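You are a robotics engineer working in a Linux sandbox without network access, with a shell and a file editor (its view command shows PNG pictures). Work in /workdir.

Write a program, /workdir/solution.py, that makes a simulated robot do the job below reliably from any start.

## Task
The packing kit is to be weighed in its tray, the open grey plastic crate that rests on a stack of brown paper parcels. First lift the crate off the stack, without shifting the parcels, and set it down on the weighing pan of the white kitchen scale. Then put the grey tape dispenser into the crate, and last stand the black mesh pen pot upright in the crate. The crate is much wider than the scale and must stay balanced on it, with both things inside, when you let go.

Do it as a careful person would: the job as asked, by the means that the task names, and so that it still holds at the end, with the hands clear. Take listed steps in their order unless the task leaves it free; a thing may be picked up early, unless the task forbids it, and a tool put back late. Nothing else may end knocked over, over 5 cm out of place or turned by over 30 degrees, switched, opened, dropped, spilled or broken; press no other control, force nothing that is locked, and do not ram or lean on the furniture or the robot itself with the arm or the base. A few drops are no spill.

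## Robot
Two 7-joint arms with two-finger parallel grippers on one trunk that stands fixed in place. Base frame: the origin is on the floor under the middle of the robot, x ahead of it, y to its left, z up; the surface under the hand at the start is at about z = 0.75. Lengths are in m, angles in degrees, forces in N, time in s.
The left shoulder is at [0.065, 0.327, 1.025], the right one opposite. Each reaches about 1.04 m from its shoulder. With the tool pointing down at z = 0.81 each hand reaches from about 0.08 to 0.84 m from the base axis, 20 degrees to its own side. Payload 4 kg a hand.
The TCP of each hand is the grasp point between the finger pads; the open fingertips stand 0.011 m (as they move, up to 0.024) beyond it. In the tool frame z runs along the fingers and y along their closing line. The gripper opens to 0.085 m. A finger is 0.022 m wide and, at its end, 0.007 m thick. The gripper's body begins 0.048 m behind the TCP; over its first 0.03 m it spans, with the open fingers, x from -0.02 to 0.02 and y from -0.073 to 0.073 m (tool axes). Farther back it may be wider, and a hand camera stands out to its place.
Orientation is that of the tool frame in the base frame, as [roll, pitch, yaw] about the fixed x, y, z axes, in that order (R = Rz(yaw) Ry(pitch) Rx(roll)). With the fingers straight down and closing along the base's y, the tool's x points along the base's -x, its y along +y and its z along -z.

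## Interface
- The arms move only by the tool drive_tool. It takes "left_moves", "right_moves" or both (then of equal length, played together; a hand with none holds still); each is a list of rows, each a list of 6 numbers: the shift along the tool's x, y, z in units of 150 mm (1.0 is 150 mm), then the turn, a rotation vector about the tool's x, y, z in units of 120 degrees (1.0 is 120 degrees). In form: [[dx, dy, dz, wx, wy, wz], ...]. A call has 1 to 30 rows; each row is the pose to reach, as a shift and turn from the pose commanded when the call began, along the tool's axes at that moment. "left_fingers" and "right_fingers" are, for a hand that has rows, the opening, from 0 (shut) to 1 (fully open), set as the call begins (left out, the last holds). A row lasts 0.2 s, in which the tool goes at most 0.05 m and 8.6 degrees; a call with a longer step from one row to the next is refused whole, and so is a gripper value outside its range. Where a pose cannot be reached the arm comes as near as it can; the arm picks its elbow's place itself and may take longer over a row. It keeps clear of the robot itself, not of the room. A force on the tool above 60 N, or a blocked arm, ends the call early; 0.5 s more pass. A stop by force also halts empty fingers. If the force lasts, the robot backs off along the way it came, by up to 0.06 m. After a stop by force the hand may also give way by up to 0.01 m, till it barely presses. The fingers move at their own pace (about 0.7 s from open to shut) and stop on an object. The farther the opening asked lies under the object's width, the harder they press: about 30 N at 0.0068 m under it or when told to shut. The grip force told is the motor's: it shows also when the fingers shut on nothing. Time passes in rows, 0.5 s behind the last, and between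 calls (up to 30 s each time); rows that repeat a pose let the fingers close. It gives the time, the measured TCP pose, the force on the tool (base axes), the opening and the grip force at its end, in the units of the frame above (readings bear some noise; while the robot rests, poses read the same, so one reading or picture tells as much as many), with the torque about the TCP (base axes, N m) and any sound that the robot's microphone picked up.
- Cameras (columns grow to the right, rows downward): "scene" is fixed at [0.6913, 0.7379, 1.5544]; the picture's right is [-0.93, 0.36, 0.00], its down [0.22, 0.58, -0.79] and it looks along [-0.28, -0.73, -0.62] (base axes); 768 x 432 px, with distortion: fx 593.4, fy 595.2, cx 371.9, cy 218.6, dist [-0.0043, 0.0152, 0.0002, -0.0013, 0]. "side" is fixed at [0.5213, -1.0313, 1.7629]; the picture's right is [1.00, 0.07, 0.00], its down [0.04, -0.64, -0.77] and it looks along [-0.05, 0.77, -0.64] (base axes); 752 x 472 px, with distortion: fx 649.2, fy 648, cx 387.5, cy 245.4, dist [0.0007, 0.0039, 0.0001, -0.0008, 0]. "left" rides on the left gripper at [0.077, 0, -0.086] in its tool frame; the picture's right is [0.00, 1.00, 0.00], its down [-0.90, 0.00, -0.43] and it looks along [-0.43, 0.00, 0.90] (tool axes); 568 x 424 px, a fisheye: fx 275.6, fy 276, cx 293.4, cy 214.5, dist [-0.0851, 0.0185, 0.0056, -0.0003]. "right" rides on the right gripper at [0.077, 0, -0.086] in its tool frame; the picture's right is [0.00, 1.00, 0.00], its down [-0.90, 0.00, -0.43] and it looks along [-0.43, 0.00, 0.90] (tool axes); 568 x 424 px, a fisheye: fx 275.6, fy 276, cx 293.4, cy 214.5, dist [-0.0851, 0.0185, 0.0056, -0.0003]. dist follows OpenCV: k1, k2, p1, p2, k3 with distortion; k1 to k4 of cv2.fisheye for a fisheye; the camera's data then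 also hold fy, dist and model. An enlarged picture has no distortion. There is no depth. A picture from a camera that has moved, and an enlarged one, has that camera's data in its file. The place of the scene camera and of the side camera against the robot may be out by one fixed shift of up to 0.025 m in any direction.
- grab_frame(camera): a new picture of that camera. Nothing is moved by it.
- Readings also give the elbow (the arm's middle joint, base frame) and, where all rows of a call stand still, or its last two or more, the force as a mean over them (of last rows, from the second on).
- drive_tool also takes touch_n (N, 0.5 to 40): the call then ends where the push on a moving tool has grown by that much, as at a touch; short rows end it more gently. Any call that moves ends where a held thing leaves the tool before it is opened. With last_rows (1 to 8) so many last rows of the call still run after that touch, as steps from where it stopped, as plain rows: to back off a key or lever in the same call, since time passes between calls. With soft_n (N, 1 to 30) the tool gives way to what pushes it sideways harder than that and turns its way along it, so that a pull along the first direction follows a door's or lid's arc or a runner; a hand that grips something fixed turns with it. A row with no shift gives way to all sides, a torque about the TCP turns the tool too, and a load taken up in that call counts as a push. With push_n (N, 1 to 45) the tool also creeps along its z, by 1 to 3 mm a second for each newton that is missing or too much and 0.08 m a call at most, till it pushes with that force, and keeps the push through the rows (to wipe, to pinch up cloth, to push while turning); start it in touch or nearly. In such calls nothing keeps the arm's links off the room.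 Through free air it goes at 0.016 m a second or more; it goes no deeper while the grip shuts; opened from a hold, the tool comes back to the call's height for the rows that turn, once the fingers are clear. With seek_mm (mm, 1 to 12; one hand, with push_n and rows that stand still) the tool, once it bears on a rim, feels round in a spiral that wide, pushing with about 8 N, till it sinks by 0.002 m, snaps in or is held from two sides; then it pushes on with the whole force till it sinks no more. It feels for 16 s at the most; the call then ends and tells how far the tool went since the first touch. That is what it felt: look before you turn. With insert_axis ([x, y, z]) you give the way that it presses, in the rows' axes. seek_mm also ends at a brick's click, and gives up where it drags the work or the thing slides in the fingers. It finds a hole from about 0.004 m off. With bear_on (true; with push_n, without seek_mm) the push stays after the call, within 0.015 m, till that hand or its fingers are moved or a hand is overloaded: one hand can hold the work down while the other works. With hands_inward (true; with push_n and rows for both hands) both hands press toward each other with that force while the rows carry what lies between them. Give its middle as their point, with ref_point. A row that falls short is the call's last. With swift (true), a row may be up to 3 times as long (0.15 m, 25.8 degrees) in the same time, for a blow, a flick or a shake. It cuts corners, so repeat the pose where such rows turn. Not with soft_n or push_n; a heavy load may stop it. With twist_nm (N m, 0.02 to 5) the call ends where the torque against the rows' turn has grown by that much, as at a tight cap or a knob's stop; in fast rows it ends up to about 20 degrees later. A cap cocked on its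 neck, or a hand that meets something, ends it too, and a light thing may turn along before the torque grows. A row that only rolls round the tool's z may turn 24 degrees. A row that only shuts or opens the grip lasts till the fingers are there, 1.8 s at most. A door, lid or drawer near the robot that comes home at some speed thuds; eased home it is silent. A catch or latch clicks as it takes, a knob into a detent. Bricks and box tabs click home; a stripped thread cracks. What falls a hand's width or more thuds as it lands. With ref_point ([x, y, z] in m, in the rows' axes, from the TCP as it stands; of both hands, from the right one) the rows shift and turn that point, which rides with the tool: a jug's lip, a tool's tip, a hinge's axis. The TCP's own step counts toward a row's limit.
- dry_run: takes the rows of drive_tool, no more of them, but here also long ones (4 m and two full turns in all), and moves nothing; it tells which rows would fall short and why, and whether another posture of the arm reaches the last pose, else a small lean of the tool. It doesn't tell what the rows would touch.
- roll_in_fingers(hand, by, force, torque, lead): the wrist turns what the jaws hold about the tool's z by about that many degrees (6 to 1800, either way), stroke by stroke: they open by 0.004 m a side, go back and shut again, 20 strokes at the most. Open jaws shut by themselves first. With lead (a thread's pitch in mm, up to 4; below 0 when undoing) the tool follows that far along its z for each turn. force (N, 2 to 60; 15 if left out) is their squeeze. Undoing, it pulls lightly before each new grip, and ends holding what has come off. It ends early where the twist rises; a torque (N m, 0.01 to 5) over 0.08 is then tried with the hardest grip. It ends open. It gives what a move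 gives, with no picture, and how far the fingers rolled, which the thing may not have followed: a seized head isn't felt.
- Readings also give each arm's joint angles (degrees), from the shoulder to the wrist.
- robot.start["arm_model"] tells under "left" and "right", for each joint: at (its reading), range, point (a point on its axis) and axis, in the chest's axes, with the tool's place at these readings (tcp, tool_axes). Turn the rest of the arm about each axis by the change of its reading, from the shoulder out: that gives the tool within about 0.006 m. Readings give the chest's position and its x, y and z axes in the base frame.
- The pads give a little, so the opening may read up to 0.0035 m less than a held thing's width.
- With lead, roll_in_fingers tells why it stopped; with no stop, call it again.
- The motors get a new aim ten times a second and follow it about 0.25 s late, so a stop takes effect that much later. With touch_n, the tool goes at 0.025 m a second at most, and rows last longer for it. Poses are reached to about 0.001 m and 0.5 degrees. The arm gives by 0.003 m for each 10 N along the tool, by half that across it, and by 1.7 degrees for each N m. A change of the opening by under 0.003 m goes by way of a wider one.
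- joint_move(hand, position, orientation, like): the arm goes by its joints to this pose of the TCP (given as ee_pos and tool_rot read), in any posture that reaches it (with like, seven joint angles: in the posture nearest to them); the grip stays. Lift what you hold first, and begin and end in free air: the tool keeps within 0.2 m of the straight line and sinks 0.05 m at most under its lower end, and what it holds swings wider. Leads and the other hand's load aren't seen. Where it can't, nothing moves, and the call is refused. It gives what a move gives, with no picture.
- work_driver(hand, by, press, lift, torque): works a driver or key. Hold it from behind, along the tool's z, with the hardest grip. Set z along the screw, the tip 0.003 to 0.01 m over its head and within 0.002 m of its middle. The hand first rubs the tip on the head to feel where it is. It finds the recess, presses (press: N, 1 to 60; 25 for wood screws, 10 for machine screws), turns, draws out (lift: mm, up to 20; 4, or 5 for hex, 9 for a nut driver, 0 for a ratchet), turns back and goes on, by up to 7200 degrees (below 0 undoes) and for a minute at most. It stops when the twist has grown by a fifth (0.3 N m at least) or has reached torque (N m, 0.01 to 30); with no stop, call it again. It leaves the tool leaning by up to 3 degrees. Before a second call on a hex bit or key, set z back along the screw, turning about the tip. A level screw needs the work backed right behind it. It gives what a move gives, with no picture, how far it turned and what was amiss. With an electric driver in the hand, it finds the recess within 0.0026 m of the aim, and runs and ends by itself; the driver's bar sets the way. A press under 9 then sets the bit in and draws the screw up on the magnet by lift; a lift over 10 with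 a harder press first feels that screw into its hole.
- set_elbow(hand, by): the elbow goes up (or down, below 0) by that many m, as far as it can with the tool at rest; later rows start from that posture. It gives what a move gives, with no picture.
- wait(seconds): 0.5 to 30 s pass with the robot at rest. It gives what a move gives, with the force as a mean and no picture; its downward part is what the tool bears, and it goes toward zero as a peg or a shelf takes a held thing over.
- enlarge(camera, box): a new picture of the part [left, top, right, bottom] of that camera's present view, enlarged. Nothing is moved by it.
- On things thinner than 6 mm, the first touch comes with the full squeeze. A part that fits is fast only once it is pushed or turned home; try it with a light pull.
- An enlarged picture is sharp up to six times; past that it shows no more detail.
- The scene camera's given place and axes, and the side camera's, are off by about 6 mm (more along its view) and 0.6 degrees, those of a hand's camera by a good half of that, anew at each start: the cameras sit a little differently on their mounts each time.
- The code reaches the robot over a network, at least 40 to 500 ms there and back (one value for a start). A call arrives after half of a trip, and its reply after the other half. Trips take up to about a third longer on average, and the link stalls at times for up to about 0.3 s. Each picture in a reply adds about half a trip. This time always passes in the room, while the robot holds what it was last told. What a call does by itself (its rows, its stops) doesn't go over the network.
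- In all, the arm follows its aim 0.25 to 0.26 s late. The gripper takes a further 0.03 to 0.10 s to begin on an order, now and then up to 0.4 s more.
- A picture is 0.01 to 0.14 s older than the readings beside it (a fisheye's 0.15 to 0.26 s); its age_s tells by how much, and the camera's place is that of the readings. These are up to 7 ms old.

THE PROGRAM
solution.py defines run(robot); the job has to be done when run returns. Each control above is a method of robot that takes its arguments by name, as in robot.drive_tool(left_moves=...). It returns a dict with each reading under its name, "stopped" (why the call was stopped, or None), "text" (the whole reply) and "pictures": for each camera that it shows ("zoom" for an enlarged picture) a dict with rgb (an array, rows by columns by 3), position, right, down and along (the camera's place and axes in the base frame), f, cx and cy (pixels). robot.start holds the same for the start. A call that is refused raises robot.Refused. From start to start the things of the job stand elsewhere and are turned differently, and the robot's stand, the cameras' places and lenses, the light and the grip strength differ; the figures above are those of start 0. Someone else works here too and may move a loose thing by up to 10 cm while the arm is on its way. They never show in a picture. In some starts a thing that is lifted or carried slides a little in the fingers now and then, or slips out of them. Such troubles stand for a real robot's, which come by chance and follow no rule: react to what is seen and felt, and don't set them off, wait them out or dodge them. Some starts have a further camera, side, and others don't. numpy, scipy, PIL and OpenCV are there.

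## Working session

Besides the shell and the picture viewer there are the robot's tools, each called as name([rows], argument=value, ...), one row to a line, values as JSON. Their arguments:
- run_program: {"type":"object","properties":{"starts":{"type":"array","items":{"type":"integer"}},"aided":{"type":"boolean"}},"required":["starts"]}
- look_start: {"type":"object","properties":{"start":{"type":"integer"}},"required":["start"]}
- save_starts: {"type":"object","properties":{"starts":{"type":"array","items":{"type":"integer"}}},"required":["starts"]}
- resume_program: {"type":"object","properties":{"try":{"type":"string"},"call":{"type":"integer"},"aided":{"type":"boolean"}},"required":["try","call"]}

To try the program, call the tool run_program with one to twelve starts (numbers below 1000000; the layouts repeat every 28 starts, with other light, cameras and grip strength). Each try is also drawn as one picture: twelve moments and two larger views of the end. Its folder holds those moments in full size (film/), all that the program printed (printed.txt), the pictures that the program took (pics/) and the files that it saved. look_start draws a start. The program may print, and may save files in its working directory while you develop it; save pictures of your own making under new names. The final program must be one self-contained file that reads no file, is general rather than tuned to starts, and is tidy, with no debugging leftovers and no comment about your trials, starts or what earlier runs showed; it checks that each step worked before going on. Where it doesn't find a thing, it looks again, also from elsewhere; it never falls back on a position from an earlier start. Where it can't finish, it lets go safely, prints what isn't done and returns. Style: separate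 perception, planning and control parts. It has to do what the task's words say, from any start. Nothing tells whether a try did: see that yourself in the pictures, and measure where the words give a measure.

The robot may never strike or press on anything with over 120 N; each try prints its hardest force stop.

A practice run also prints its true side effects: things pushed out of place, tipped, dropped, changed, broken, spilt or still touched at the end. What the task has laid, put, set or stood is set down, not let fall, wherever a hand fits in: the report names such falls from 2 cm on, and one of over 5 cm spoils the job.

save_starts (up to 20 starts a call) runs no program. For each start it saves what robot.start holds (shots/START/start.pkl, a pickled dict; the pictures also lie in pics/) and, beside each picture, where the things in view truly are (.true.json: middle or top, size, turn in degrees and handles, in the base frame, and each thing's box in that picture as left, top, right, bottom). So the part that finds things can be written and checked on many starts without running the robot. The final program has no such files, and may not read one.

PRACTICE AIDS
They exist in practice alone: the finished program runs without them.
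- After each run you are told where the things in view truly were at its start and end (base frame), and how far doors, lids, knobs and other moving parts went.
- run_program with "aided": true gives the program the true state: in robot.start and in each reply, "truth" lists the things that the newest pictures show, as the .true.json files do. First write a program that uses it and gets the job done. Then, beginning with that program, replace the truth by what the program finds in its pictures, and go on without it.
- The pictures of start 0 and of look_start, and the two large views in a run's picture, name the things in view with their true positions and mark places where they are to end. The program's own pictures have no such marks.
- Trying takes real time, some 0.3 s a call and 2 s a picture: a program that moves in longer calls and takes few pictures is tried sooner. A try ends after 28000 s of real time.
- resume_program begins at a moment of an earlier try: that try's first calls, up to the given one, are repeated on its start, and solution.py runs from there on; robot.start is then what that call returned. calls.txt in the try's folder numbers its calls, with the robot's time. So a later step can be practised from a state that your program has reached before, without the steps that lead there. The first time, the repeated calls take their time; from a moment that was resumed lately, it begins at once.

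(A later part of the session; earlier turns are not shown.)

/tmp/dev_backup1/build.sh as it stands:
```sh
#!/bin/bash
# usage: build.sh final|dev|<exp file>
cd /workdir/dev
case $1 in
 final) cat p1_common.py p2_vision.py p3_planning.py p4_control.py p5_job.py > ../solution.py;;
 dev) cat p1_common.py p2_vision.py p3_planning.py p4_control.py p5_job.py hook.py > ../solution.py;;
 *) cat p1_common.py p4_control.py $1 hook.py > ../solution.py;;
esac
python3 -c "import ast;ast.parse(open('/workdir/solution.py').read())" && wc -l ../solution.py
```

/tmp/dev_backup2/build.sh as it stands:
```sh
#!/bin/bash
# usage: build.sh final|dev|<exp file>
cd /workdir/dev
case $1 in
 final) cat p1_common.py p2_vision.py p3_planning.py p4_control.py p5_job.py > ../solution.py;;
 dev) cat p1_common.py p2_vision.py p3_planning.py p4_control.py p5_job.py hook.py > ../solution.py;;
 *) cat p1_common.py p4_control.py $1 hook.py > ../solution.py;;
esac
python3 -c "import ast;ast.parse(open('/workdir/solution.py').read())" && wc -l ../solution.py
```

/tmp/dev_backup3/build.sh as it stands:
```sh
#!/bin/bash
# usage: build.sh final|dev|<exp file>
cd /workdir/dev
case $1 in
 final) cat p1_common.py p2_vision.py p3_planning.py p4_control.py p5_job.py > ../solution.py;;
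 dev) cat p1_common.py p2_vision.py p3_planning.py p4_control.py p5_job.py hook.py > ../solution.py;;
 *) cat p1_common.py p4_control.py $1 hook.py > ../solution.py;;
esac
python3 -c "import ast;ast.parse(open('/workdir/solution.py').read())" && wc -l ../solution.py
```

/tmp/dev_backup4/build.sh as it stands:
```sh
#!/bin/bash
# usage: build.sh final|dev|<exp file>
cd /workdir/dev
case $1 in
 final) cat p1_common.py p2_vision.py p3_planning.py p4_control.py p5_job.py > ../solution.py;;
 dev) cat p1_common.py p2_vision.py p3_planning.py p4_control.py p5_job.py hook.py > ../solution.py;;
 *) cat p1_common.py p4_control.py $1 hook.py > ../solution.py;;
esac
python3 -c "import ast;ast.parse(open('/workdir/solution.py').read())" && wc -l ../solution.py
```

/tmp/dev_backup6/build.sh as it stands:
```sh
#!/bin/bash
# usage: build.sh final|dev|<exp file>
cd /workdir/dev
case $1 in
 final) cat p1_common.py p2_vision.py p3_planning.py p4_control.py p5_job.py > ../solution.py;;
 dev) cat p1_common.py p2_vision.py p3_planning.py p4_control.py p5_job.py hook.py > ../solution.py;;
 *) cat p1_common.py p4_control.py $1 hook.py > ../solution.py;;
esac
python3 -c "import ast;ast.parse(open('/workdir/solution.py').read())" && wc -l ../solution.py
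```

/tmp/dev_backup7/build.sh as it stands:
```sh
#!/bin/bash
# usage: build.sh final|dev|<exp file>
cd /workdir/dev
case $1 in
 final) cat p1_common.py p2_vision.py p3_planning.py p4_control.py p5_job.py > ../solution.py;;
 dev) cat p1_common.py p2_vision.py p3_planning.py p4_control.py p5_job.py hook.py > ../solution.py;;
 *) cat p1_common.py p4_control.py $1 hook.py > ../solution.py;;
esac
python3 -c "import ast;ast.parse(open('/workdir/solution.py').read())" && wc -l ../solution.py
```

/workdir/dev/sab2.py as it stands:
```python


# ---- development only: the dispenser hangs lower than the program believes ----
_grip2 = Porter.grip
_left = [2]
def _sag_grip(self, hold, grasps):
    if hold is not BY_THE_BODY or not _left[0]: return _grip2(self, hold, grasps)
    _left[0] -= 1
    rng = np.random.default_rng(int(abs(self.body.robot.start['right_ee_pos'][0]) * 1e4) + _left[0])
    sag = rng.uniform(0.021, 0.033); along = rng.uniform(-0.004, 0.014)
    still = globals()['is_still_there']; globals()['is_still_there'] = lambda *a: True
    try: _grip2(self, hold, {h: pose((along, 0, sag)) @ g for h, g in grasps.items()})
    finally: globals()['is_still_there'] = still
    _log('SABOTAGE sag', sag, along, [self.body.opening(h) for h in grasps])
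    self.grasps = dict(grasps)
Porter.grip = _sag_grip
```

```bash
cd /workdir; for s in 168 3 5 6 8 10; do echo "== $s"; grep -n "SABOTAGE\|RAISED\|! " runs/041_start$s/log.txt | grep -v "as much as was asked" | cut -c1-170 | awk '!seen[$1 $2 $3]++' | head -14; done; cat /tmp/disp_v5.txt /tmp/dispin_v5.txt
```

```text
== 168
43:[ 14   59.0]     confirm <view right 14> dispenser RAISED Setback("the dispenser isn't seen where it was")
44:[ 14   59.0]    take  RAISED Setback("the dispenser isn't seen where it was")
45:[ 14   59.0]   transfer  RAISED Setback("the dispenser isn't seen where it was")
46:[ 14   59.0]  set_aside  RAISED Setback("the dispenser isn't seen where it was")
47:[ 14   59.0] move_crate  RAISED Setback("the dispenser isn't seen where it was")
117:[ 60  154.2]    SABOTAGE sag 0.026998114895567263 0.013130168879960494 [0.0579]
120:[ 61  158.3]     ! stopped in row 12 (right hand): the held thing left the tool; the commanded pose is now th []
121:[ 61  158.3]    bring_thing  RAISED Slip('the held thing slipped out of the fingers')
122:[ 61  158.3]   set_down  RAISED Slip('the held thing slipped out of the fingers')
123:[ 61  158.3]  transfer  RAISED Slip('the held thing slipped out of the fingers')
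124:[ 61  158.3] pack  RAISED Slip('the held thing slipped out of the fingers')
150:[ 77  200.6]    SABOTAGE sag 0.027168741414592794 0.0121594514323803 [0.0578]
== 3
89:[ 46  146.8]    SABOTAGE sag 0.028709188122229945 -0.0001117626048669708 [0.0582]
== 5
90:[ 49  126.7]    SABOTAGE sag 0.027584429709351134 -4.02896879903936e-05 [0.0578]
== 6
87:[ 43  116.2]    confirm <view right 43> dispenser RAISED Setback('the dispenser has moved')
88:[ 43  116.2]   take  RAISED Setback('the dispenser has moved')
89:[ 43  116.2]  transfer  RAISED Setback('the dispenser has moved')
90:[ 43  116.2] pack  RAISED Setback('the dispenser has moved')
116:[ 58  165.1]  set_aside  RAISED Stuck('there is no way to set the dispenser aside')
167:[ 94  255.4]     SABOTAGE sag 0.02296627645150914 0.013234490977979255 [0.0576]
170:[ 95  257.9]      ! stopped in row 9 (right hand): the held thing left the tool; the commanded pose is now the []
171:[ 95  257.9]     bring_thing  RAISED Slip('the held thing slipped out of the fingers')
172:[ 95  257.9]    set_down  RAISED Slip('the held thing slipped out of the fingers')
173:[ 95  257.9]   transfer  RAISED Slip('the held thing slipped out of the fingers')
174:[ 95  257.9]  set_aside  RAISED Slip('the held thing slipped out of the fingers')
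175:[ 95  257.9] move_crate  RAISED Slip('the held thing slipped out of the fingers')
210:[120  322.1]     SABOTAGE sag 0.023072544518427586 -0.0005942705347209377 [0.058]
213:[121  324.6]      ! stopped in row 9 (right hand): the held thing left the tool; the commanded pose is now the []
== 8
89:[ 46  138.5]    SABOTAGE sag 0.021227878138077284 0.009254818528682436 [0.058]
== 10
88:[ 45  125.9]    SABOTAGE sag 0.0233973131480872 -0.0022618504700269732 [0.0578]
10 - [ 0.27 -0.37] 116 gap 0.064 0
0 - [ 0.25 -0.42] 104 gap 0.089 0
10 - [ 0.28 -0.32] -172 gap 0.046 0
Counter({'ptC': 37, '-': 3})
8 - [ 0.66 -0.19] 19 gap 0.008 0
1 - [ 0.55 -0.24] -2 gap 0.021 0
Counter({'ptC': 38, '-': 2})
```

```bash
cd /workdir; dev/build.sh final; cp solution.py /tmp/final_v5.py; awk 'length>120' solution.py | wc -l
```

```text
2242 ../solution.py
0
```

run_program(starts=[180,181,182,183,184,185,186,187,188,189,190,191])

```text
start 180: the program ran to its end; ended at 352 s after 128 calls; force stops 0; side effects: none; picture: runs/042_start180/film.png
truly, at the start (base frame, m): delivery crate middle [0.46, 0.3, 0.92], turned -90.0 degrees; kitchen scale pan top [0.508, -0.1, 0.768], turned -90.0 degrees; tape dispenser middle [0.406, -0.569, 0.786], turned -40.0 degrees; crate top [0.46, 0.3, 0.872], turned -90.0 degrees; pen pot middle [0.825, 0.159, 0.799], turned 75.0 degrees; wrapped pack of box blanks middle [0.46, 0.3, 0.832], turned -90.0 degrees; kitchen scale tare button middle [0.404, -0.155, 0.769], slid to -0.0 (shut 0.0, open 0.002); kitchen scale middle [0.49, -0.1, 0.759], turned -90.0 degrees
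truly, at the end (base frame, m): delivery crate middle [0.563, -0.101, 0.828], turned -80.0 degrees; kitchen scale pan top [0.508, -0.1, 0.768], turned -90.0 degrees; tape dispenser middle [0.519, -0.136, 0.816], turned -45.0 degrees; crate top [0.563, -0.101, 0.78], turned -80.0 degrees; pen pot middle [0.547, -0.016, 0.829], turned 106.0 degrees; wrapped pack of box blanks middle [0.46, 0.3, 0.832], turned -90.0 degrees
truly, parts that move: kitchen scale tare button slides from 0 (shut) to 2 (open) mm: -0 at the start, -0 to -0 on the way, -0 at the end; desk fan vanes turns from 0 (shut) to 180 (open) degrees: -0 at the start, -0 to -0 on the way, -0 at the end; desk fan speed dial turns from 0 (shut) to 120 (open) degrees: 0 at the start, 0 to 0 on the way, 0 at the end; top green box blank tuck flap turns from 90 (shut) to 0 (open) degrees: -0.1 at the start, -0.1 to -0.1 on the way, -0.1 at the end; green box blank tuck flap turns from 90 (shut) to 0 (open) degrees: 0 at the start, 0 to 0 on the way, 0 at the end; green box blank tuck flap turns from 90 (shut) to 0 (open) degrees: -0 at the start, -0 to -0 on the way, -0 at the end; green box blank tuck flap turns from 90 (shut) to 0 (open) degrees: 0 at the start, 0 to 0 on the way, 0 at the end; top green box blank right dust flap turns from 90 (shut) to 0 (open) degrees: -0 at the start, -0 to -0 on the way, -0 at the end
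Setback: the held thing slipped out of the fingers.
Setback: the held thing slipped out of the fingers.
Done: the kit stands in its crate on the scale.

start 181: the program ran to its end; ended at 239 s after 89 calls; force stops 0; side effects: none; picture: runs/042_start181/film.png
truly, at the start (base frame, m): delivery crate middle [0.51, 0.25, 0.92], turned -90.0 degrees; kitchen scale pan top [0.558, -0.15, 0.768], turned -90.0 degrees; tape dispenser middle [0.477, -0.59, 0.786], turned -94.0 degrees; crate top [0.51, 0.25, 0.872], turned -90.0 degrees; pen pot middle [0.794, 0.124, 0.799], turned 162.0 degrees; wrapped pack of box blanks middle [0.51, 0.25, 0.832], turned -90.0 degrees; wrapped pack of box blanks middle [0.51, 0.25, 0.777], turned -90.0 degrees; kitchen scale tare button middle [0.454, -0.205, 0.769], slid to -0.0 (shut 0.0, open 0.002); kitchen scale middle [0.54, -0.15, 0.759], turned -90.0 degrees; top green box blank tuck flap middle [0.698, 0.313, 0.758], turned to -0.1 degrees (shut 90.0, open 0.0); green box blank tuck flap middle [0.695, 0.319, 0.754], turned to 0.0 degrees (shut 90.0, open 0.0); top green box blank left dust flap middle [0.77, 0.225, 0.758], turned to 0.0 degrees (shut 90.0, open 0.0); top green box blank lid middle [0.768, 0.314, 0.758], turned to 0.0 degrees (shut 90.0, open 0.0)
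truly, at the end (base frame, m): delivery crate middle [0.609, -0.152, 0.828], turned -81.0 degrees; kitchen scale pan top [0.558, -0.15, 0.768], turned -90.0 degrees; tape dispenser middle [0.568, -0.185, 0.816], turned -90.0 degrees; crate top [0.609, -0.152, 0.78], turned -81.0 degrees; pen pot middle [0.591, -0.048, 0.829], turned 165.0 degrees
truly, parts that move: kitchen scale tare button slides from 0 (shut) to 2 (open) mm: -0 at the start, -0 to -0 on the way, -0 at the end; top green box blank tuck flap turns from 90 (shut) to 0 (open) degrees: -0.1 at the start, -0.1 to -0.1 on the way, -0.1 at the end; green box blank tuck flap turns from 90 (shut) to 0 (open) degrees: 0 at the start, 0 to 0 on the way, 0 at the end; top green box blank left dust flap turns from 90 (shut) to 0 (open) degrees: 0 at the start, 0 to 0 on the way, 0 at the end; top green box blank lid turns from 90 (shut) to 0 (open) degrees: 0 at the start, 0 to 0 on the way, 0 at the end; desk fan vanes turns from 0 (shut) to 180 (open) degrees: -0 at the start, -0 to -0 on the way, -0 at the end; top green box blank right dust flap turns from 90 (shut) to 0 (open) degrees: -0 at the start, -0 to -0 on the way, -0 at the end; green box blank right dust flap turns from 90 (shut) to 0 (open) degrees: -0 at the start, -0 to -0 on the way, -0 at the end
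Done: the kit stands in its crate on the scale.

start 182: the program ran to its end; ended at 238 s after 91 calls; force stops 0; side effects: none; picture: runs/042_start182/film.png
truly, at the start (base frame, m): delivery crate middle [0.46, 0.3, 0.92], turned -90.0 degrees; kitchen scale pan top [0.508, -0.1, 0.768], turned -90.0 degrees; tape dispenser middle [0.43, -0.588, 0.786], turned 107.0 degrees; crate top [0.46, 0.3, 0.872], turned -90.0 degrees; pen pot middle [0.746, 0.126, 0.799], turned -13.0 degrees; wrapped pack of box blanks middle [0.46, 0.3, 0.832], turned -90.0 degrees; kitchen scale tare button middle [0.404, -0.155, 0.769], slid to -0.0 (shut 0.0, open 0.002); kitchen scale middle [0.49, -0.1, 0.759], turned -90.0 degrees; wrapped pack of box blanks middle [0.46, 0.3, 0.777], turned -90.0 degrees
truly, at the end (base frame, m): delivery crate middle [0.563, -0.105, 0.828], turned -80.0 degrees; kitchen scale pan top [0.508, -0.1, 0.768], turned -90.0 degrees; tape dispenser middle [0.523, -0.144, 0.816], turned 105.0 degrees; crate top [0.563, -0.105, 0.78], turned -80.0 degrees; pen pot middle [0.575, -0.006, 0.829], turned 50.0 degrees; wrapped pack of box blanks middle [0.46, 0.3, 0.832], turned -90.0 degrees
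truly, parts that move: kitchen scale tare button slides from 0 (shut) to 2 (open) mm: -0 at the start, -0 to -0 on the way, -0 at the end; desk fan vanes turns from 0 (shut) to 180 (open) degrees: -0 at the start, -0 to -0 on the way, -0 at the end; desk fan speed dial turns from 0 (shut) to 120 (open) degrees: 0 at the start, 0 to 0 on the way, 0 at the end; top green box blank tuck flap turns from 90 (shut) to 0 (open) degrees: -0.1 at the start, -0.1 to -0.1 on the way, -0.1 at the end; green box blank tuck flap turns from 90 (shut) to 0 (open) degrees: 0 at the start, 0 to 0 on the way, 0 at the end; top green box blank right dust flap turns from 90 (shut) to 0 (open) degrees: -0 at the start, -0 to -0 on the way, -0 at the end; green box blank right dust flap turns from 90 (shut) to 0 (open) degrees: -0 at the start, -0 to -0 on the way, -0 at the end; green box blank right dust flap turns from 90 (shut) to 0 (open) degrees: -0 at the start, -0 to -0 on the way, -0 at the end
Done: the kit stands in its crate on the scale.

start 183: the program ran to its end; ended at 336 s after 110 calls; force stops 0; side effects: none; picture: runs/042_start183/film.png
truly, at the start (base frame, m): delivery crate middle [0.46, 0.3, 0.92], turned -90.0 degrees; kitchen scale pan top [0.508, -0.1, 0.768], turned -90.0 degrees; tape dispenser middle [0.374, -0.541, 0.786], turned -13.0 degrees; crate top [0.46, 0.3, 0.872], turned -90.0 degrees; pen pot middle [0.703, 0.098, 0.799], turned -163.0 degrees; kitchen scale tare button middle [0.404, -0.155, 0.769], slid to -0.0 (shut 0.0, open 0.002); kitchen scale middle [0.49, -0.1, 0.759], turned -90.0 degrees; wrapped pack of box blanks middle [0.46, 0.3, 0.832], turned -90.0 degrees; desk fan vanes middle [0.843, -0.09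, 1.015], turned to -0.0 degrees (shut 0.0, open 180.0)
truly, at the end (base frame, m): delivery crate middle [0.562, -0.101, 0.828], turned -81.0 degrees; kitchen scale pan top [0.508, -0.1, 0.768], turned -90.0 degrees; tape dispenser middle [0.535, -0.134, 0.816], turned -15.0 degrees; crate top [0.562, -0.101, 0.78], turned -81.0 degrees; pen pot middle [0.531, -0.03, 0.829], turned -140.0 degrees; wrapped pack of box blanks middle [0.46, 0.3, 0.832], turned -90.0 degrees
truly, parts that move: kitchen scale tare button slides from 0 (shut) to 2 (open) mm: -0 at the start, -0 to -0 on the way, -0 at the end; desk fan vanes turns from 0 (shut) to 180 (open) degrees: -0 at the start, -0 to -0 on the way, -0 at the end; desk fan speed dial turns from 0 (shut) to 120 (open) degrees: 0 at the start, 0 to 0 on the way, 0 at the end; top green box blank tuck flap turns from 90 (shut) to 0 (open) degrees: -0.1 at the start, -0.1 to -0.1 on the way, -0.1 at the end; green box blank tuck flap turns from 90 (shut) to 0 (open) degrees: 0 at the start, 0 to 0 on the way, 0 at the end; top green box blank left dust flap turns from 90 (shut) to 0 (open) degrees: 0 at the start, 0 to 0 on the way, 0 at the end; top green box blank left back hook flap turns from 90 (shut) to 0 (open) degrees: -0 at the start, -0 to -0 on the way, -0 at the end; green box blank left back hook flap turns from 90 (shut) to 0 (open) degrees: -0 at the start, -0 to -0 on the way, -0 at the end
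The pot is set aside first.
Done: the kit stands in its crate on the scale.

start 184: the program ran to its end; ended at 434 s after 145 calls; force stops 0; side effects: none; picture: runs/042_start184/film.png
truly, at the start (base frame, m): delivery crate middle [0.46, 0.25, 0.92], turned -90.0 degrees; kitchen scale pan top [0.508, -0.15, 0.768], turned -90.0 degrees; tape dispenser middle [0.493, -0.41, 0.786], turned -92.0 degrees; crate top [0.46, 0.25, 0.872], turned -90.0 degrees; pen pot middle [0.7, -0.151, 0.799], turned 87.0 degrees; wrapped pack of box blanks middle [0.46, 0.25, 0.832], turned -90.0 degrees; wrapped pack of box blanks middle [0.46, 0.25, 0.777], turned -90.0 degrees; kitchen scale tare button middle [0.404, -0.205, 0.769], slid to -0.0 (shut 0.0, open 0.002); kitchen scale middle [0.49, -0.15, 0.759], turned -90.0 degrees; top green box blank tuck flap middle [0.648, 0.313, 0.758], turned to -0.1 degrees (shut 90.0, open 0.0); green box blank tuck flap middle [0.645, 0.319, 0.754], turned to 0.0 degrees (shut 90.0, open 0.0)
truly, at the end (base frame, m): delivery crate middle [0.562, -0.145, 0.828], turned -80.0 degrees; kitchen scale pan top [0.508, -0.15, 0.768], turned -90.0 degrees; tape dispenser middle [0.522, -0.182, 0.816], turned -90.0 degrees; crate top [0.562, -0.145, 0.78], turned -80.0 degrees; pen pot middle [0.545, -0.045, 0.829], turned 143.0 degrees; ink pad middle [0.599, -0.555, 0.757], turned -90.0 degrees
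truly, parts that move: kitchen scale tare button slides from 0 (shut) to 2 (open) mm: -0 at the start, -0 to -0 on the way, -0 at the end; top green box blank tuck flap turns from 90 (shut) to 0 (open) degrees: -0.1 at the start, -0.1 to -0.1 on the way, -0.1 at the end; green box blank tuck flap turns from 90 (shut) to 0 (open) degrees: 0 at the start, 0 to 0 on the way, 0 at the end; desk fan vanes turns from 0 (shut) to 180 (open) degrees: -0 at the start, -0 to -0 on the way, -0 at the end; desk fan speed dial turns from 0 (shut) to 120 (open) degrees: 0 at the start, 0 to 0 on the way, 0 at the end; green box blank tuck flap turns from 90 (shut) to 0 (open) degrees: 0 at the start, 0 to 0 on the way, 0 at the end; green box blank tuck flap turns from 90 (shut) to 0 (open) degrees: -0 at the start, -0 to -0 on the way, -0 at the end; ink pad lid turns from 0 (shut) to 180 (open) degrees: 180 at the start, 180 to 180 on the way, 180 at the end
The dispenser is set aside first.
The pot is set aside first.
The crate has slipped from the right hand, which takes hold again.
Done: the kit stands in its crate on the scale.

start 185: the program ran to its end; ended at 329 s after 112 calls; force stops 0; side effects: none; picture: runs/042_start185/film.png
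truly, at the start (base frame, m): delivery crate middle [0.46, 0.3, 0.92], turned -90.0 degrees; kitchen scale pan top [0.508, -0.1, 0.768], turned -90.0 degrees; tape dispenser middle [0.453, -0.451, 0.786], turned 178.0 degrees; crate top [0.46, 0.3, 0.872], turned -90.0 degrees; pen pot middle [0.882, 0.148, 0.799], turned -59.0 degrees; wrapped pack of box blanks middle [0.46, 0.3, 0.832], turned -90.0 degrees; kitchen scale tare button middle [0.404, -0.155, 0.769], slid to -0.0 (shut 0.0, open 0.002); wrapped pack of box blanks middle [0.46, 0.3, 0.777], turned -90.0 degrees; kitchen scale middle [0.49, -0.1, 0.759], turned -90.0 degrees; desk fan vanes middle [0.843, -0.09, 1.015], turned to -0.0 degrees (shut 0.0, open 180.0); order card middle [0.6, -0.35, 0.75], turned -88.0 degrees
truly, at the end (base frame, m): delivery crate middle [0.562, -0.099, 0.828], turned -80.0 degrees; kitchen scale pan top [0.508, -0.1, 0.768], turned -90.0 degrees; tape dispenser middle [0.524, -0.139, 0.816], turned 135.0 degrees; crate top [0.562, -0.099, 0.78], turned -80.0 degrees; pen pot middle [0.548, -0.015, 0.829], turned -32.0 degrees; wrapped pack of box blanks middle [0.46, 0.3, 0.832], turned -90.0 degrees
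truly, parts that move: kitchen scale tare button slides from 0 (shut) to 2 (open) mm: -0 at the start, -0 to -0 on the way, -0 at the end; desk fan vanes turns from 0 (shut) to 180 (open) degrees: -0 at the start, -0 to -0 on the way, -0 at the end; desk fan speed dial turns from 0 (shut) to 120 (open) degrees: 0 at the start, 0 to 0 on the way, 0 at the end; top green box blank tuck flap turns from 90 (shut) to 0 (open) degrees: -0.1 at the start, -0.1 to -0.1 on the way, -0.1 at the end; green box blank tuck flap turns from 90 (shut) to 0 (open) degrees: 0 at the start, 0 to 0 on the way, 0 at the end; top green box blank right dust flap turns from 90 (shut) to 0 (open) degrees: -0 at the start, -0 to -0 on the way, -0 at the end; green box blank right dust flap turns from 90 (shut) to 0 (open) degrees: -0 at the start, -0 to -0 on the way, -0 at the end; green box blank right dust flap turns from 90 (shut) to 0 (open) degrees: -0 at the start, -0 to -0 on the way, -0 at the end
Setback: the dispenser has moved.
Setback: the held thing slipped out of the fingers.
Done: the kit stands in its crate on the scale.

start 186: the program ran to its end; ended at 334 s after 116 calls; force stops 0; side effects: none; picture: runs/042_start186/film.png
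truly, at the start (base frame, m): delivery crate middle [0.41, 0.35, 0.92], turned -90.0 degrees; kitchen scale pan top [0.458, -0.05, 0.768], turned -90.0 degrees; tape dispenser middle [0.379, -0.359, 0.786], turned 134.0 degrees; crate top [0.41, 0.35, 0.872], turned -90.0 degrees; pen pot middle [0.621, 0.181, 0.799], turned -14.0 degrees; wrapped pack of box blanks middle [0.41, 0.35, 0.832], turned -90.0 degrees; wrapped pack of box blanks middle [0.41, 0.35, 0.777], turned -90.0 degrees; kitchen scale tare button middle [0.354, -0.105, 0.769], slid to -0.0 (shut 0.0, open 0.002); kitchen scale middle [0.44, -0.05, 0.759], turned -90.0 degrees; top green box blank tuck flap middle [0.598, 0.413, 0.758], turned to -0.1 degrees (shut 90.0, open 0.0); green box blank tuck flap middle [0.595, 0.419, 0.754], turned to 0.0 degrees (shut 90.0, open 0.0); green box blank tuck flap middle [0.601, 0.426, 0.756], turned to -0.0 degrees (shut 90.0, open 0.0); top green box blank left dust flap middle [0.67, 0.325, 0.758], turned to 0.0 degrees (shut 90.0, open 0.0); green box blank tuck flap middle [0.602, 0.446, 0.752], turned to 0.0 degrees (shut 90.0, open 0.0); top green box blank lid middle [0.668, 0.414, 0.758], turned to 0.0 degrees (shut 90.0, open 0.0); desk fan vanes middle [0.793, -0.04, 1.015], turned to -0.0 degrees (shut 0.0, open 180.0)
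truly, at the end (base frame, m): delivery crate middle [0.51, -0.049, 0.828], turned -81.0 degrees; kitchen scale pan top [0.458, -0.05, 0.768], turned -90.0 degrees; tape dispenser middle [0.471, -0.086, 0.816], turned 135.0 degrees; crate top [0.51, -0.049, 0.78], turned -81.0 degrees; pen pot middle [0.477, 0.025, 0.829], turned 13.0 degrees; wrapped pack of box blanks middle [0.41, 0.35, 0.832], turned -90.0 degrees; wrapped pack of box blanks middle [0.41, 0.35, 0.777], turned -90.0 degrees; sponge middle [0.58, -0.67, 0.766]; marker pen middle [0.58, -0.57, 0.759], turned -2.0 degrees; ink pad middle [0.549, -0.455, 0.757], turned -90.0 degrees
truly, parts that move: kitchen scale tare button slides from 0 (shut) to 2 (open) mm: -0 at the start, -0 to -0 on the way, -0 at the end; top green box blank tuck flap turns from 90 (shut) to 0 (open) degrees: -0.1 at the start, -0.1 to -0.1 on the way, -0.1 at the end; green box blank tuck flap turns from 90 (shut) to 0 (open) degrees: 0 at the start, 0 to 0 on the way, 0 at the end; green box blank tuck flap turns from 90 (shut) to 0 (open) degrees: -0 at the start, -0 to -0 on the way, -0 at the end; top green box blank left dust flap turns from 90 (shut) to 0 (open) degrees: 0 at the start, 0 to 0 on the way, 0 at the end; green box blank tuck flap turns from 90 (shut) to 0 (open) degrees: 0 at the start, 0 to 0 on the way, 0 at the end; top green box blank lid turns from 90 (shut) to 0 (open) degrees: 0 at the start, 0 to 0 on the way, 0 at the end; desk fan vanes turns from 0 (shut) to 180 (open) degrees: -0 at the start, -0 to -0 on the way, -0 at the end
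The pot is set aside first.
Done: the kit stands in its crate on the scale.

start 187: the program ran to its end; ended at 254 s after 93 calls; force stops 0; side effects: none; picture: runs/042_start187/film.png
truly, at the start (base frame, m): delivery crate middle [0.51, 0.3, 0.92], turned -90.0 degrees; kitchen scale pan top [0.558, -0.1, 0.768], turned -90.0 degrees; tape dispenser middle [0.523, -0.529, 0.786], turned 47.0 degrees; crate top [0.51, 0.3, 0.872], turned -90.0 degrees; pen pot middle [0.79, 0.146, 0.799], turned -113.0 degrees; wrapped pack of box blanks middle [0.51, 0.3, 0.832], turned -90.0 degrees; wrapped pack of box blanks middle [0.51, 0.3, 0.777], turned -90.0 degrees; kitchen scale tare button middle [0.454, -0.155, 0.769], slid to -0.0 (shut 0.0, open 0.002); kitchen scale middle [0.54, -0.1, 0.759], turned -90.0 degrees
truly, at the end (base frame, m): delivery crate middle [0.608, -0.103, 0.828], turned -80.0 degrees; kitchen scale pan top [0.558, -0.1, 0.768], turned -90.0 degrees; tape dispenser middle [0.569, -0.141, 0.816], turned 75.0 degrees; crate top [0.608, -0.103, 0.78], turned -80.0 degrees; pen pot middle [0.519, -0.011, 0.829], turned -172.0 degrees; wrapped pack of box blanks middle [0.51, 0.3, 0.832], turned -90.0 degrees
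truly, parts that move: kitchen scale tare button slides from 0 (shut) to 2 (open) mm: -0 at the start, -0 to -0 on the way, -0 at the end; desk fan vanes turns from 0 (shut) to 180 (open) degrees: -0 at the start, -0 to -0 on the way, -0 at the end; top green box blank tuck flap turns from 90 (shut) to 0 (open) degrees: -0.1 at the start, -0.1 to -0.1 on the way, -0.1 at the end; top green box blank left dust flap turns from 90 (shut) to 0 (open) degrees: 0 at the start, 0 to 0 on the way, 0 at the end; top green box blank lid turns from 90 (shut) to 0 (open) degrees: 0 at the start, 0 to 0 on the way, 0 at the end; top green box blank right dust flap turns from 90 (shut) to 0 (open) degrees: -0 at the start, -0 to -0 on the way, -0 at the end; green box blank right dust flap turns from 90 (shut) to 0 (open) degrees: -0 at the start, -0 to -0 on the way, -0 at the end; green box blank right dust flap turns from 90 (shut) to 0 (open) degrees: -0 at the start, -0 to -0 on the way, -0 at the end
Setback: the dispenser has moved.
Done: the kit stands in its crate on the scale.

start 188: the program ran to its end; ended at 513 s after 243 calls; force stops 0; side effects: none; picture: runs/042_start188/film.png
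truly, at the start (base frame, m): delivery crate middle [0.41, 0.3, 0.92], turned -90.0 degrees; kitchen scale pan top [0.458, -0.1, 0.768], turned -90.0 degrees; tape dispenser middle [0.342, -0.379, 0.786], turned -175.0 degrees; crate top [0.41, 0.3, 0.872], turned -90.0 degrees; pen pot middle [0.654, -0.107, 0.799], turned -150.0 degrees; wrapped pack of box blanks middle [0.41, 0.3, 0.832], turned -90.0 degrees; kitchen scale middle [0.44, -0.1, 0.759], turned -90.0 degrees; kitchen scale tare button middle [0.354, -0.155, 0.769], slid to -0.0 (shut 0.0, open 0.002); desk fan vanes middle [0.793, -0.09, 1.015], turned to -0.0 degrees (shut 0.0, open 180.0); wrapped pack of box blanks middle [0.41, 0.3, 0.777], turned -90.0 degrees; order card middle [0.55, -0.35, 0.75], turned -88.0 degrees
truly, at the end (base frame, m): delivery crate middle [0.511, -0.102, 0.828], turned -80.0 degrees; kitchen scale pan top [0.458, -0.1, 0.768], turned -90.0 degrees; tape dispenser middle [0.485, -0.138, 0.816], turned 180.0 degrees; crate top [0.511, -0.102, 0.78], turned -80.0 degrees; pen pot middle [0.455, -0.037, 0.829], turned -111.0 degrees; wrapped pack of box blanks middle [0.41, 0.3, 0.832], turned -90.0 degrees; ink pad middle [0.549, -0.505, 0.757], turned -90.0 degrees; marker pen middle [0.58, -0.62, 0.759], turned -2.0 degrees; sponge middle [0.58, -0.72, 0.766]
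truly, parts that move: kitchen scale tare button slides from 0 (shut) to 2 (open) mm: -0 at the start, -0 to -0 on the way, -0 at the end; desk fan vanes turns from 0 (shut) to 180 (open) degrees: -0 at the start, -0 to -0 on the way, -0 at the end; desk fan speed dial turns from 0 (shut) to 120 (open) degrees: 0 at the start, 0 to 0 on the way, 0 at the end; top green box blank tuck flap turns from 90 (shut) to 0 (open) degrees: -0.1 at the start, -0.1 to -0.1 on the way, -0.1 at the end; green box blank tuck flap turns from 90 (shut) to 0 (open) degrees: 0 at the start, 0 to 0 on the way, 0 at the end; top green box blank left dust flap turns from 90 (shut) to 0 (open) degrees: 0 at the start, 0 to 0 on the way, 0 at the end; green box blank left dust flap turns from 90 (shut) to 0 (open) degrees: 0 at the start, 0 to 0 on the way, 0 at the end; top green box blank left back hook flap turns from 90 (shut) to 0 (open) degrees: -0 at the start, -0 to -0 on the way, -0 at the end
The pot is set aside first.
Setback: the held thing slipped out of the fingers.
The pot is set aside first.
Setback: the held thing slipped out of the fingers.
Setback: the held thing slipped out of the fingers.
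Done: the kit stands in its crate on the scale.

start 189: the program ran to its end; ended at 274 s after 89 calls; force stops 0; side effects: none; picture: runs/042_start189/film.png
truly, at the start (base frame, m): delivery crate middle [0.51, 0.3, 0.92], turned -90.0 degrees; kitchen scale pan top [0.558, -0.1, 0.768], turned -90.0 degrees; tape dispenser middle [0.516, -0.539, 0.786], turned -101.0 degrees; crate top [0.51, 0.3, 0.872], turned -90.0 degrees; pen pot middle [0.776, 0.194, 0.799], turned 127.0 degrees; kitchen scale tare button middle [0.454, -0.155, 0.769], slid to -0.0 (shut 0.0, open 0.002); wrapped pack of box blanks middle [0.51, 0.3, 0.832], turned -90.0 degrees; kitchen scale middle [0.54, -0.1, 0.759], turned -90.0 degrees; wrapped pack of box blanks middle [0.51, 0.3, 0.777], turned -90.0 degrees; desk fan vanes middle [0.893, -0.09, 1.015], turned to -0.0 degrees (shut 0.0, open 180.0); order card middle [0.65, -0.35, 0.75], turned -88.0 degrees
truly, at the end (base frame, m): delivery crate middle [0.61, -0.099, 0.828], turned -81.0 degrees; kitchen scale pan top [0.558, -0.1, 0.768], turned -90.0 degrees; tape dispenser middle [0.57, -0.135, 0.816], turned -105.0 degrees; crate top [0.61, -0.099, 0.78], turned -81.0 degrees; pen pot middle [0.579, 0.0, 0.829], turned 120.0 degrees; wrapped pack of box blanks middle [0.51, 0.3, 0.832], turned -90.0 degrees
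truly, parts that move: kitchen scale tare button slides from 0 (shut) to 2 (open) mm: -0 at the start, -0 to -0 on the way, -0 at the end; desk fan vanes turns from 0 (shut) to 180 (open) degrees: -0 at the start, -0 to -0 on the way, -0 at the end; top green box blank tuck flap turns from 90 (shut) to 0 (open) degrees: -0.1 at the start, -0.1 to -0.1 on the way, -0.1 at the end; top green box blank left dust flap turns from 90 (shut) to 0 (open) degrees: 0 at the start, 0 to 0 on the way, 0 at the end; top green box blank lid turns from 90 (shut) to 0 (open) degrees: 0 at the start, 0 to 0 on the way, 0 at the end; top green box blank right dust flap turns from 90 (shut) to 0 (open) degrees: -0 at the start, -0 to -0 on the way, -0 at the end; green box blank right dust flap turns from 90 (shut) to 0 (open) degrees: -0 at the start, -0 to -0 on the way, -0 at the end; green box blank right dust flap turns from 90 (shut) to 0 (open) degrees: -0 at the start, -0 to -0 on the way, -0 at the end
Done: the kit stands in its crate on the scale.

start 190: the program ran to its end; ended at 329 s after 125 calls; force stops 0; side effects: none; picture: runs/042_start190/film.png
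truly, at the start (base frame, m): delivery crate middle [0.46, 0.25, 0.92], turned -90.0 degrees; kitchen scale pan top [0.508, -0.15, 0.768], turned -90.0 degrees; tape dispenser middle [0.519, -0.41, 0.786], turned 91.0 degrees; crate top [0.46, 0.25, 0.872], turned -90.0 degrees; pen pot middle [0.835, 0.079, 0.799], turned 104.0 degrees; wrapped pack of box blanks middle [0.46, 0.25, 0.832], turned -90.0 degrees; wrapped pack of box blanks middle [0.46, 0.25, 0.777], turned -90.0 degrees; kitchen scale tare button middle [0.404, -0.205, 0.769], slid to -0.0 (shut 0.0, open 0.002); top green box blank tuck flap middle [0.648, 0.313, 0.758], turned to -0.1 degrees (shut 90.0, open 0.0); green box blank tuck flap middle [0.645, 0.32, 0.754], turned to 0.0 degrees (shut 90.0, open 0.0); kitchen scale middle [0.49, -0.15, 0.759], turned -90.0 degrees
truly, at the end (base frame, m): delivery crate middle [0.56, -0.153, 0.828], turned -80.0 degrees; kitchen scale pan top [0.508, -0.15, 0.768], turned -90.0 degrees; tape dispenser middle [0.521, -0.192, 0.816], turned 105.0 degrees; crate top [0.56, -0.152, 0.78], turned -80.0 degrees; pen pot middle [0.577, -0.061, 0.829], turned 131.0 degrees; ink pad middle [0.599, -0.555, 0.757], turned -90.0 degrees
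truly, parts that move: kitchen scale tare button slides from 0 (shut) to 2 (open) mm: -0 at the start, -0 to -0 on the way, -0 at the end; top green box blank tuck flap turns from 90 (shut) to 0 (open) degrees: -0.1 at the start, -0.1 to -0.1 on the way, -0.1 at the end; green box blank tuck flap turns from 90 (shut) to 0 (open) degrees: 0 at the start, 0 to 0 on the way, 0 at the end; desk fan vanes turns from 0 (shut) to 180 (open) degrees: -0 at the start, -0 to -0 on the way, -0 at the end; desk fan speed dial turns from 0 (shut) to 120 (open) degrees: 0 at the start, 0 to 0 on the way, 0 at the end; top green box blank left dust flap turns from 90 (shut) to 0 (open) degrees: 0 at the start, 0 to 0 on the way, 0 at the end; ink pad lid turns from 0 (shut) to 180 (open) degrees: 180 at the start, 180 to 180 on the way, 180 at the end; top green box blank right dust flap turns from 90 (shut) to 0 (open) degrees: -0 at the start, -0 to -0 on the way, -0 at the end
The dispenser is set aside first.
Setback: the dispenser has moved.
The dispenser is set aside first.
Done: the kit stands in its crate on the scale.

start 191: the program ran to its end; ended at 247 s after 88 calls; force stops 0; side effects: none; picture: runs/042_start191/film.png
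truly, at the start (base frame, m): delivery crate middle [0.46, 0.3, 0.92], turned -90.0 degrees; kitchen scale pan top [0.508, -0.1, 0.768], turned -90.0 degrees; tape dispenser middle [0.343, -0.526, 0.786], turned 79.0 degrees; crate top [0.46, 0.3, 0.872], turned -90.0 degrees; pen pot middle [0.823, 0.188, 0.799], turned 53.0 degrees; wrapped pack of box blanks middle [0.46, 0.3, 0.832], turned -90.0 degrees; kitchen scale tare button middle [0.404, -0.155, 0.769], slid to -0.0 (shut 0.0, open 0.002); wrapped pack of box blanks middle [0.46, 0.3, 0.777], turned -90.0 degrees; kitchen scale middle [0.49, -0.1, 0.759], turned -90.0 degrees
truly, at the end (base frame, m): delivery crate middle [0.561, -0.1, 0.828], turned -81.0 degrees; kitchen scale pan top [0.508, -0.1, 0.768], turned -90.0 degrees; tape dispenser middle [0.522, -0.135, 0.816], turned 75.0 degrees; crate top [0.561, -0.1, 0.78], turned -81.0 degrees; pen pot middle [0.544, 0.002, 0.829], turned 21.0 degrees; wrapped pack of box blanks middle [0.46, 0.3, 0.832], turned -90.0 degrees
truly, parts that move: kitchen scale tare button slides from 0 (shut) to 2 (open) mm: -0 at the start, -0 to -0 on the way, -0 at the end; desk fan vanes turns from 0 (shut) to 180 (open) degrees: -0 at the start, -0 to -0 on the way, -0 at the end; desk fan speed dial turns from 0 (shut) to 120 (open) degrees: 0 at the start, 0 to 0 on the way, 0 at the end; green box blank tuck flap turns from 90 (shut) to 0 (open) degrees: 0 at the start, 0 to 0 on the way, 0 at the end; top green box blank tuck flap turns from 90 (shut) to 0 (open) degrees: -0.1 at the start, -0.1 to -0.1 on the way, -0.1 at the end; green box blank right dust flap turns from 90 (shut) to 0 (open) degrees: -0 at the start, -0 to -0 on the way, -0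 at the end; top green box blank right dust flap turns from 90 (shut) to 0 (open) degrees: -0 at the start, -0 to -0 on the way, -0 at the end; green box blank right dust flap turns from 90 (shut) to 0 (open) degrees: -0 at the start, -0 to -0 on the way, -0 at the end
Done: the kit stands in its crate on the scale.
```

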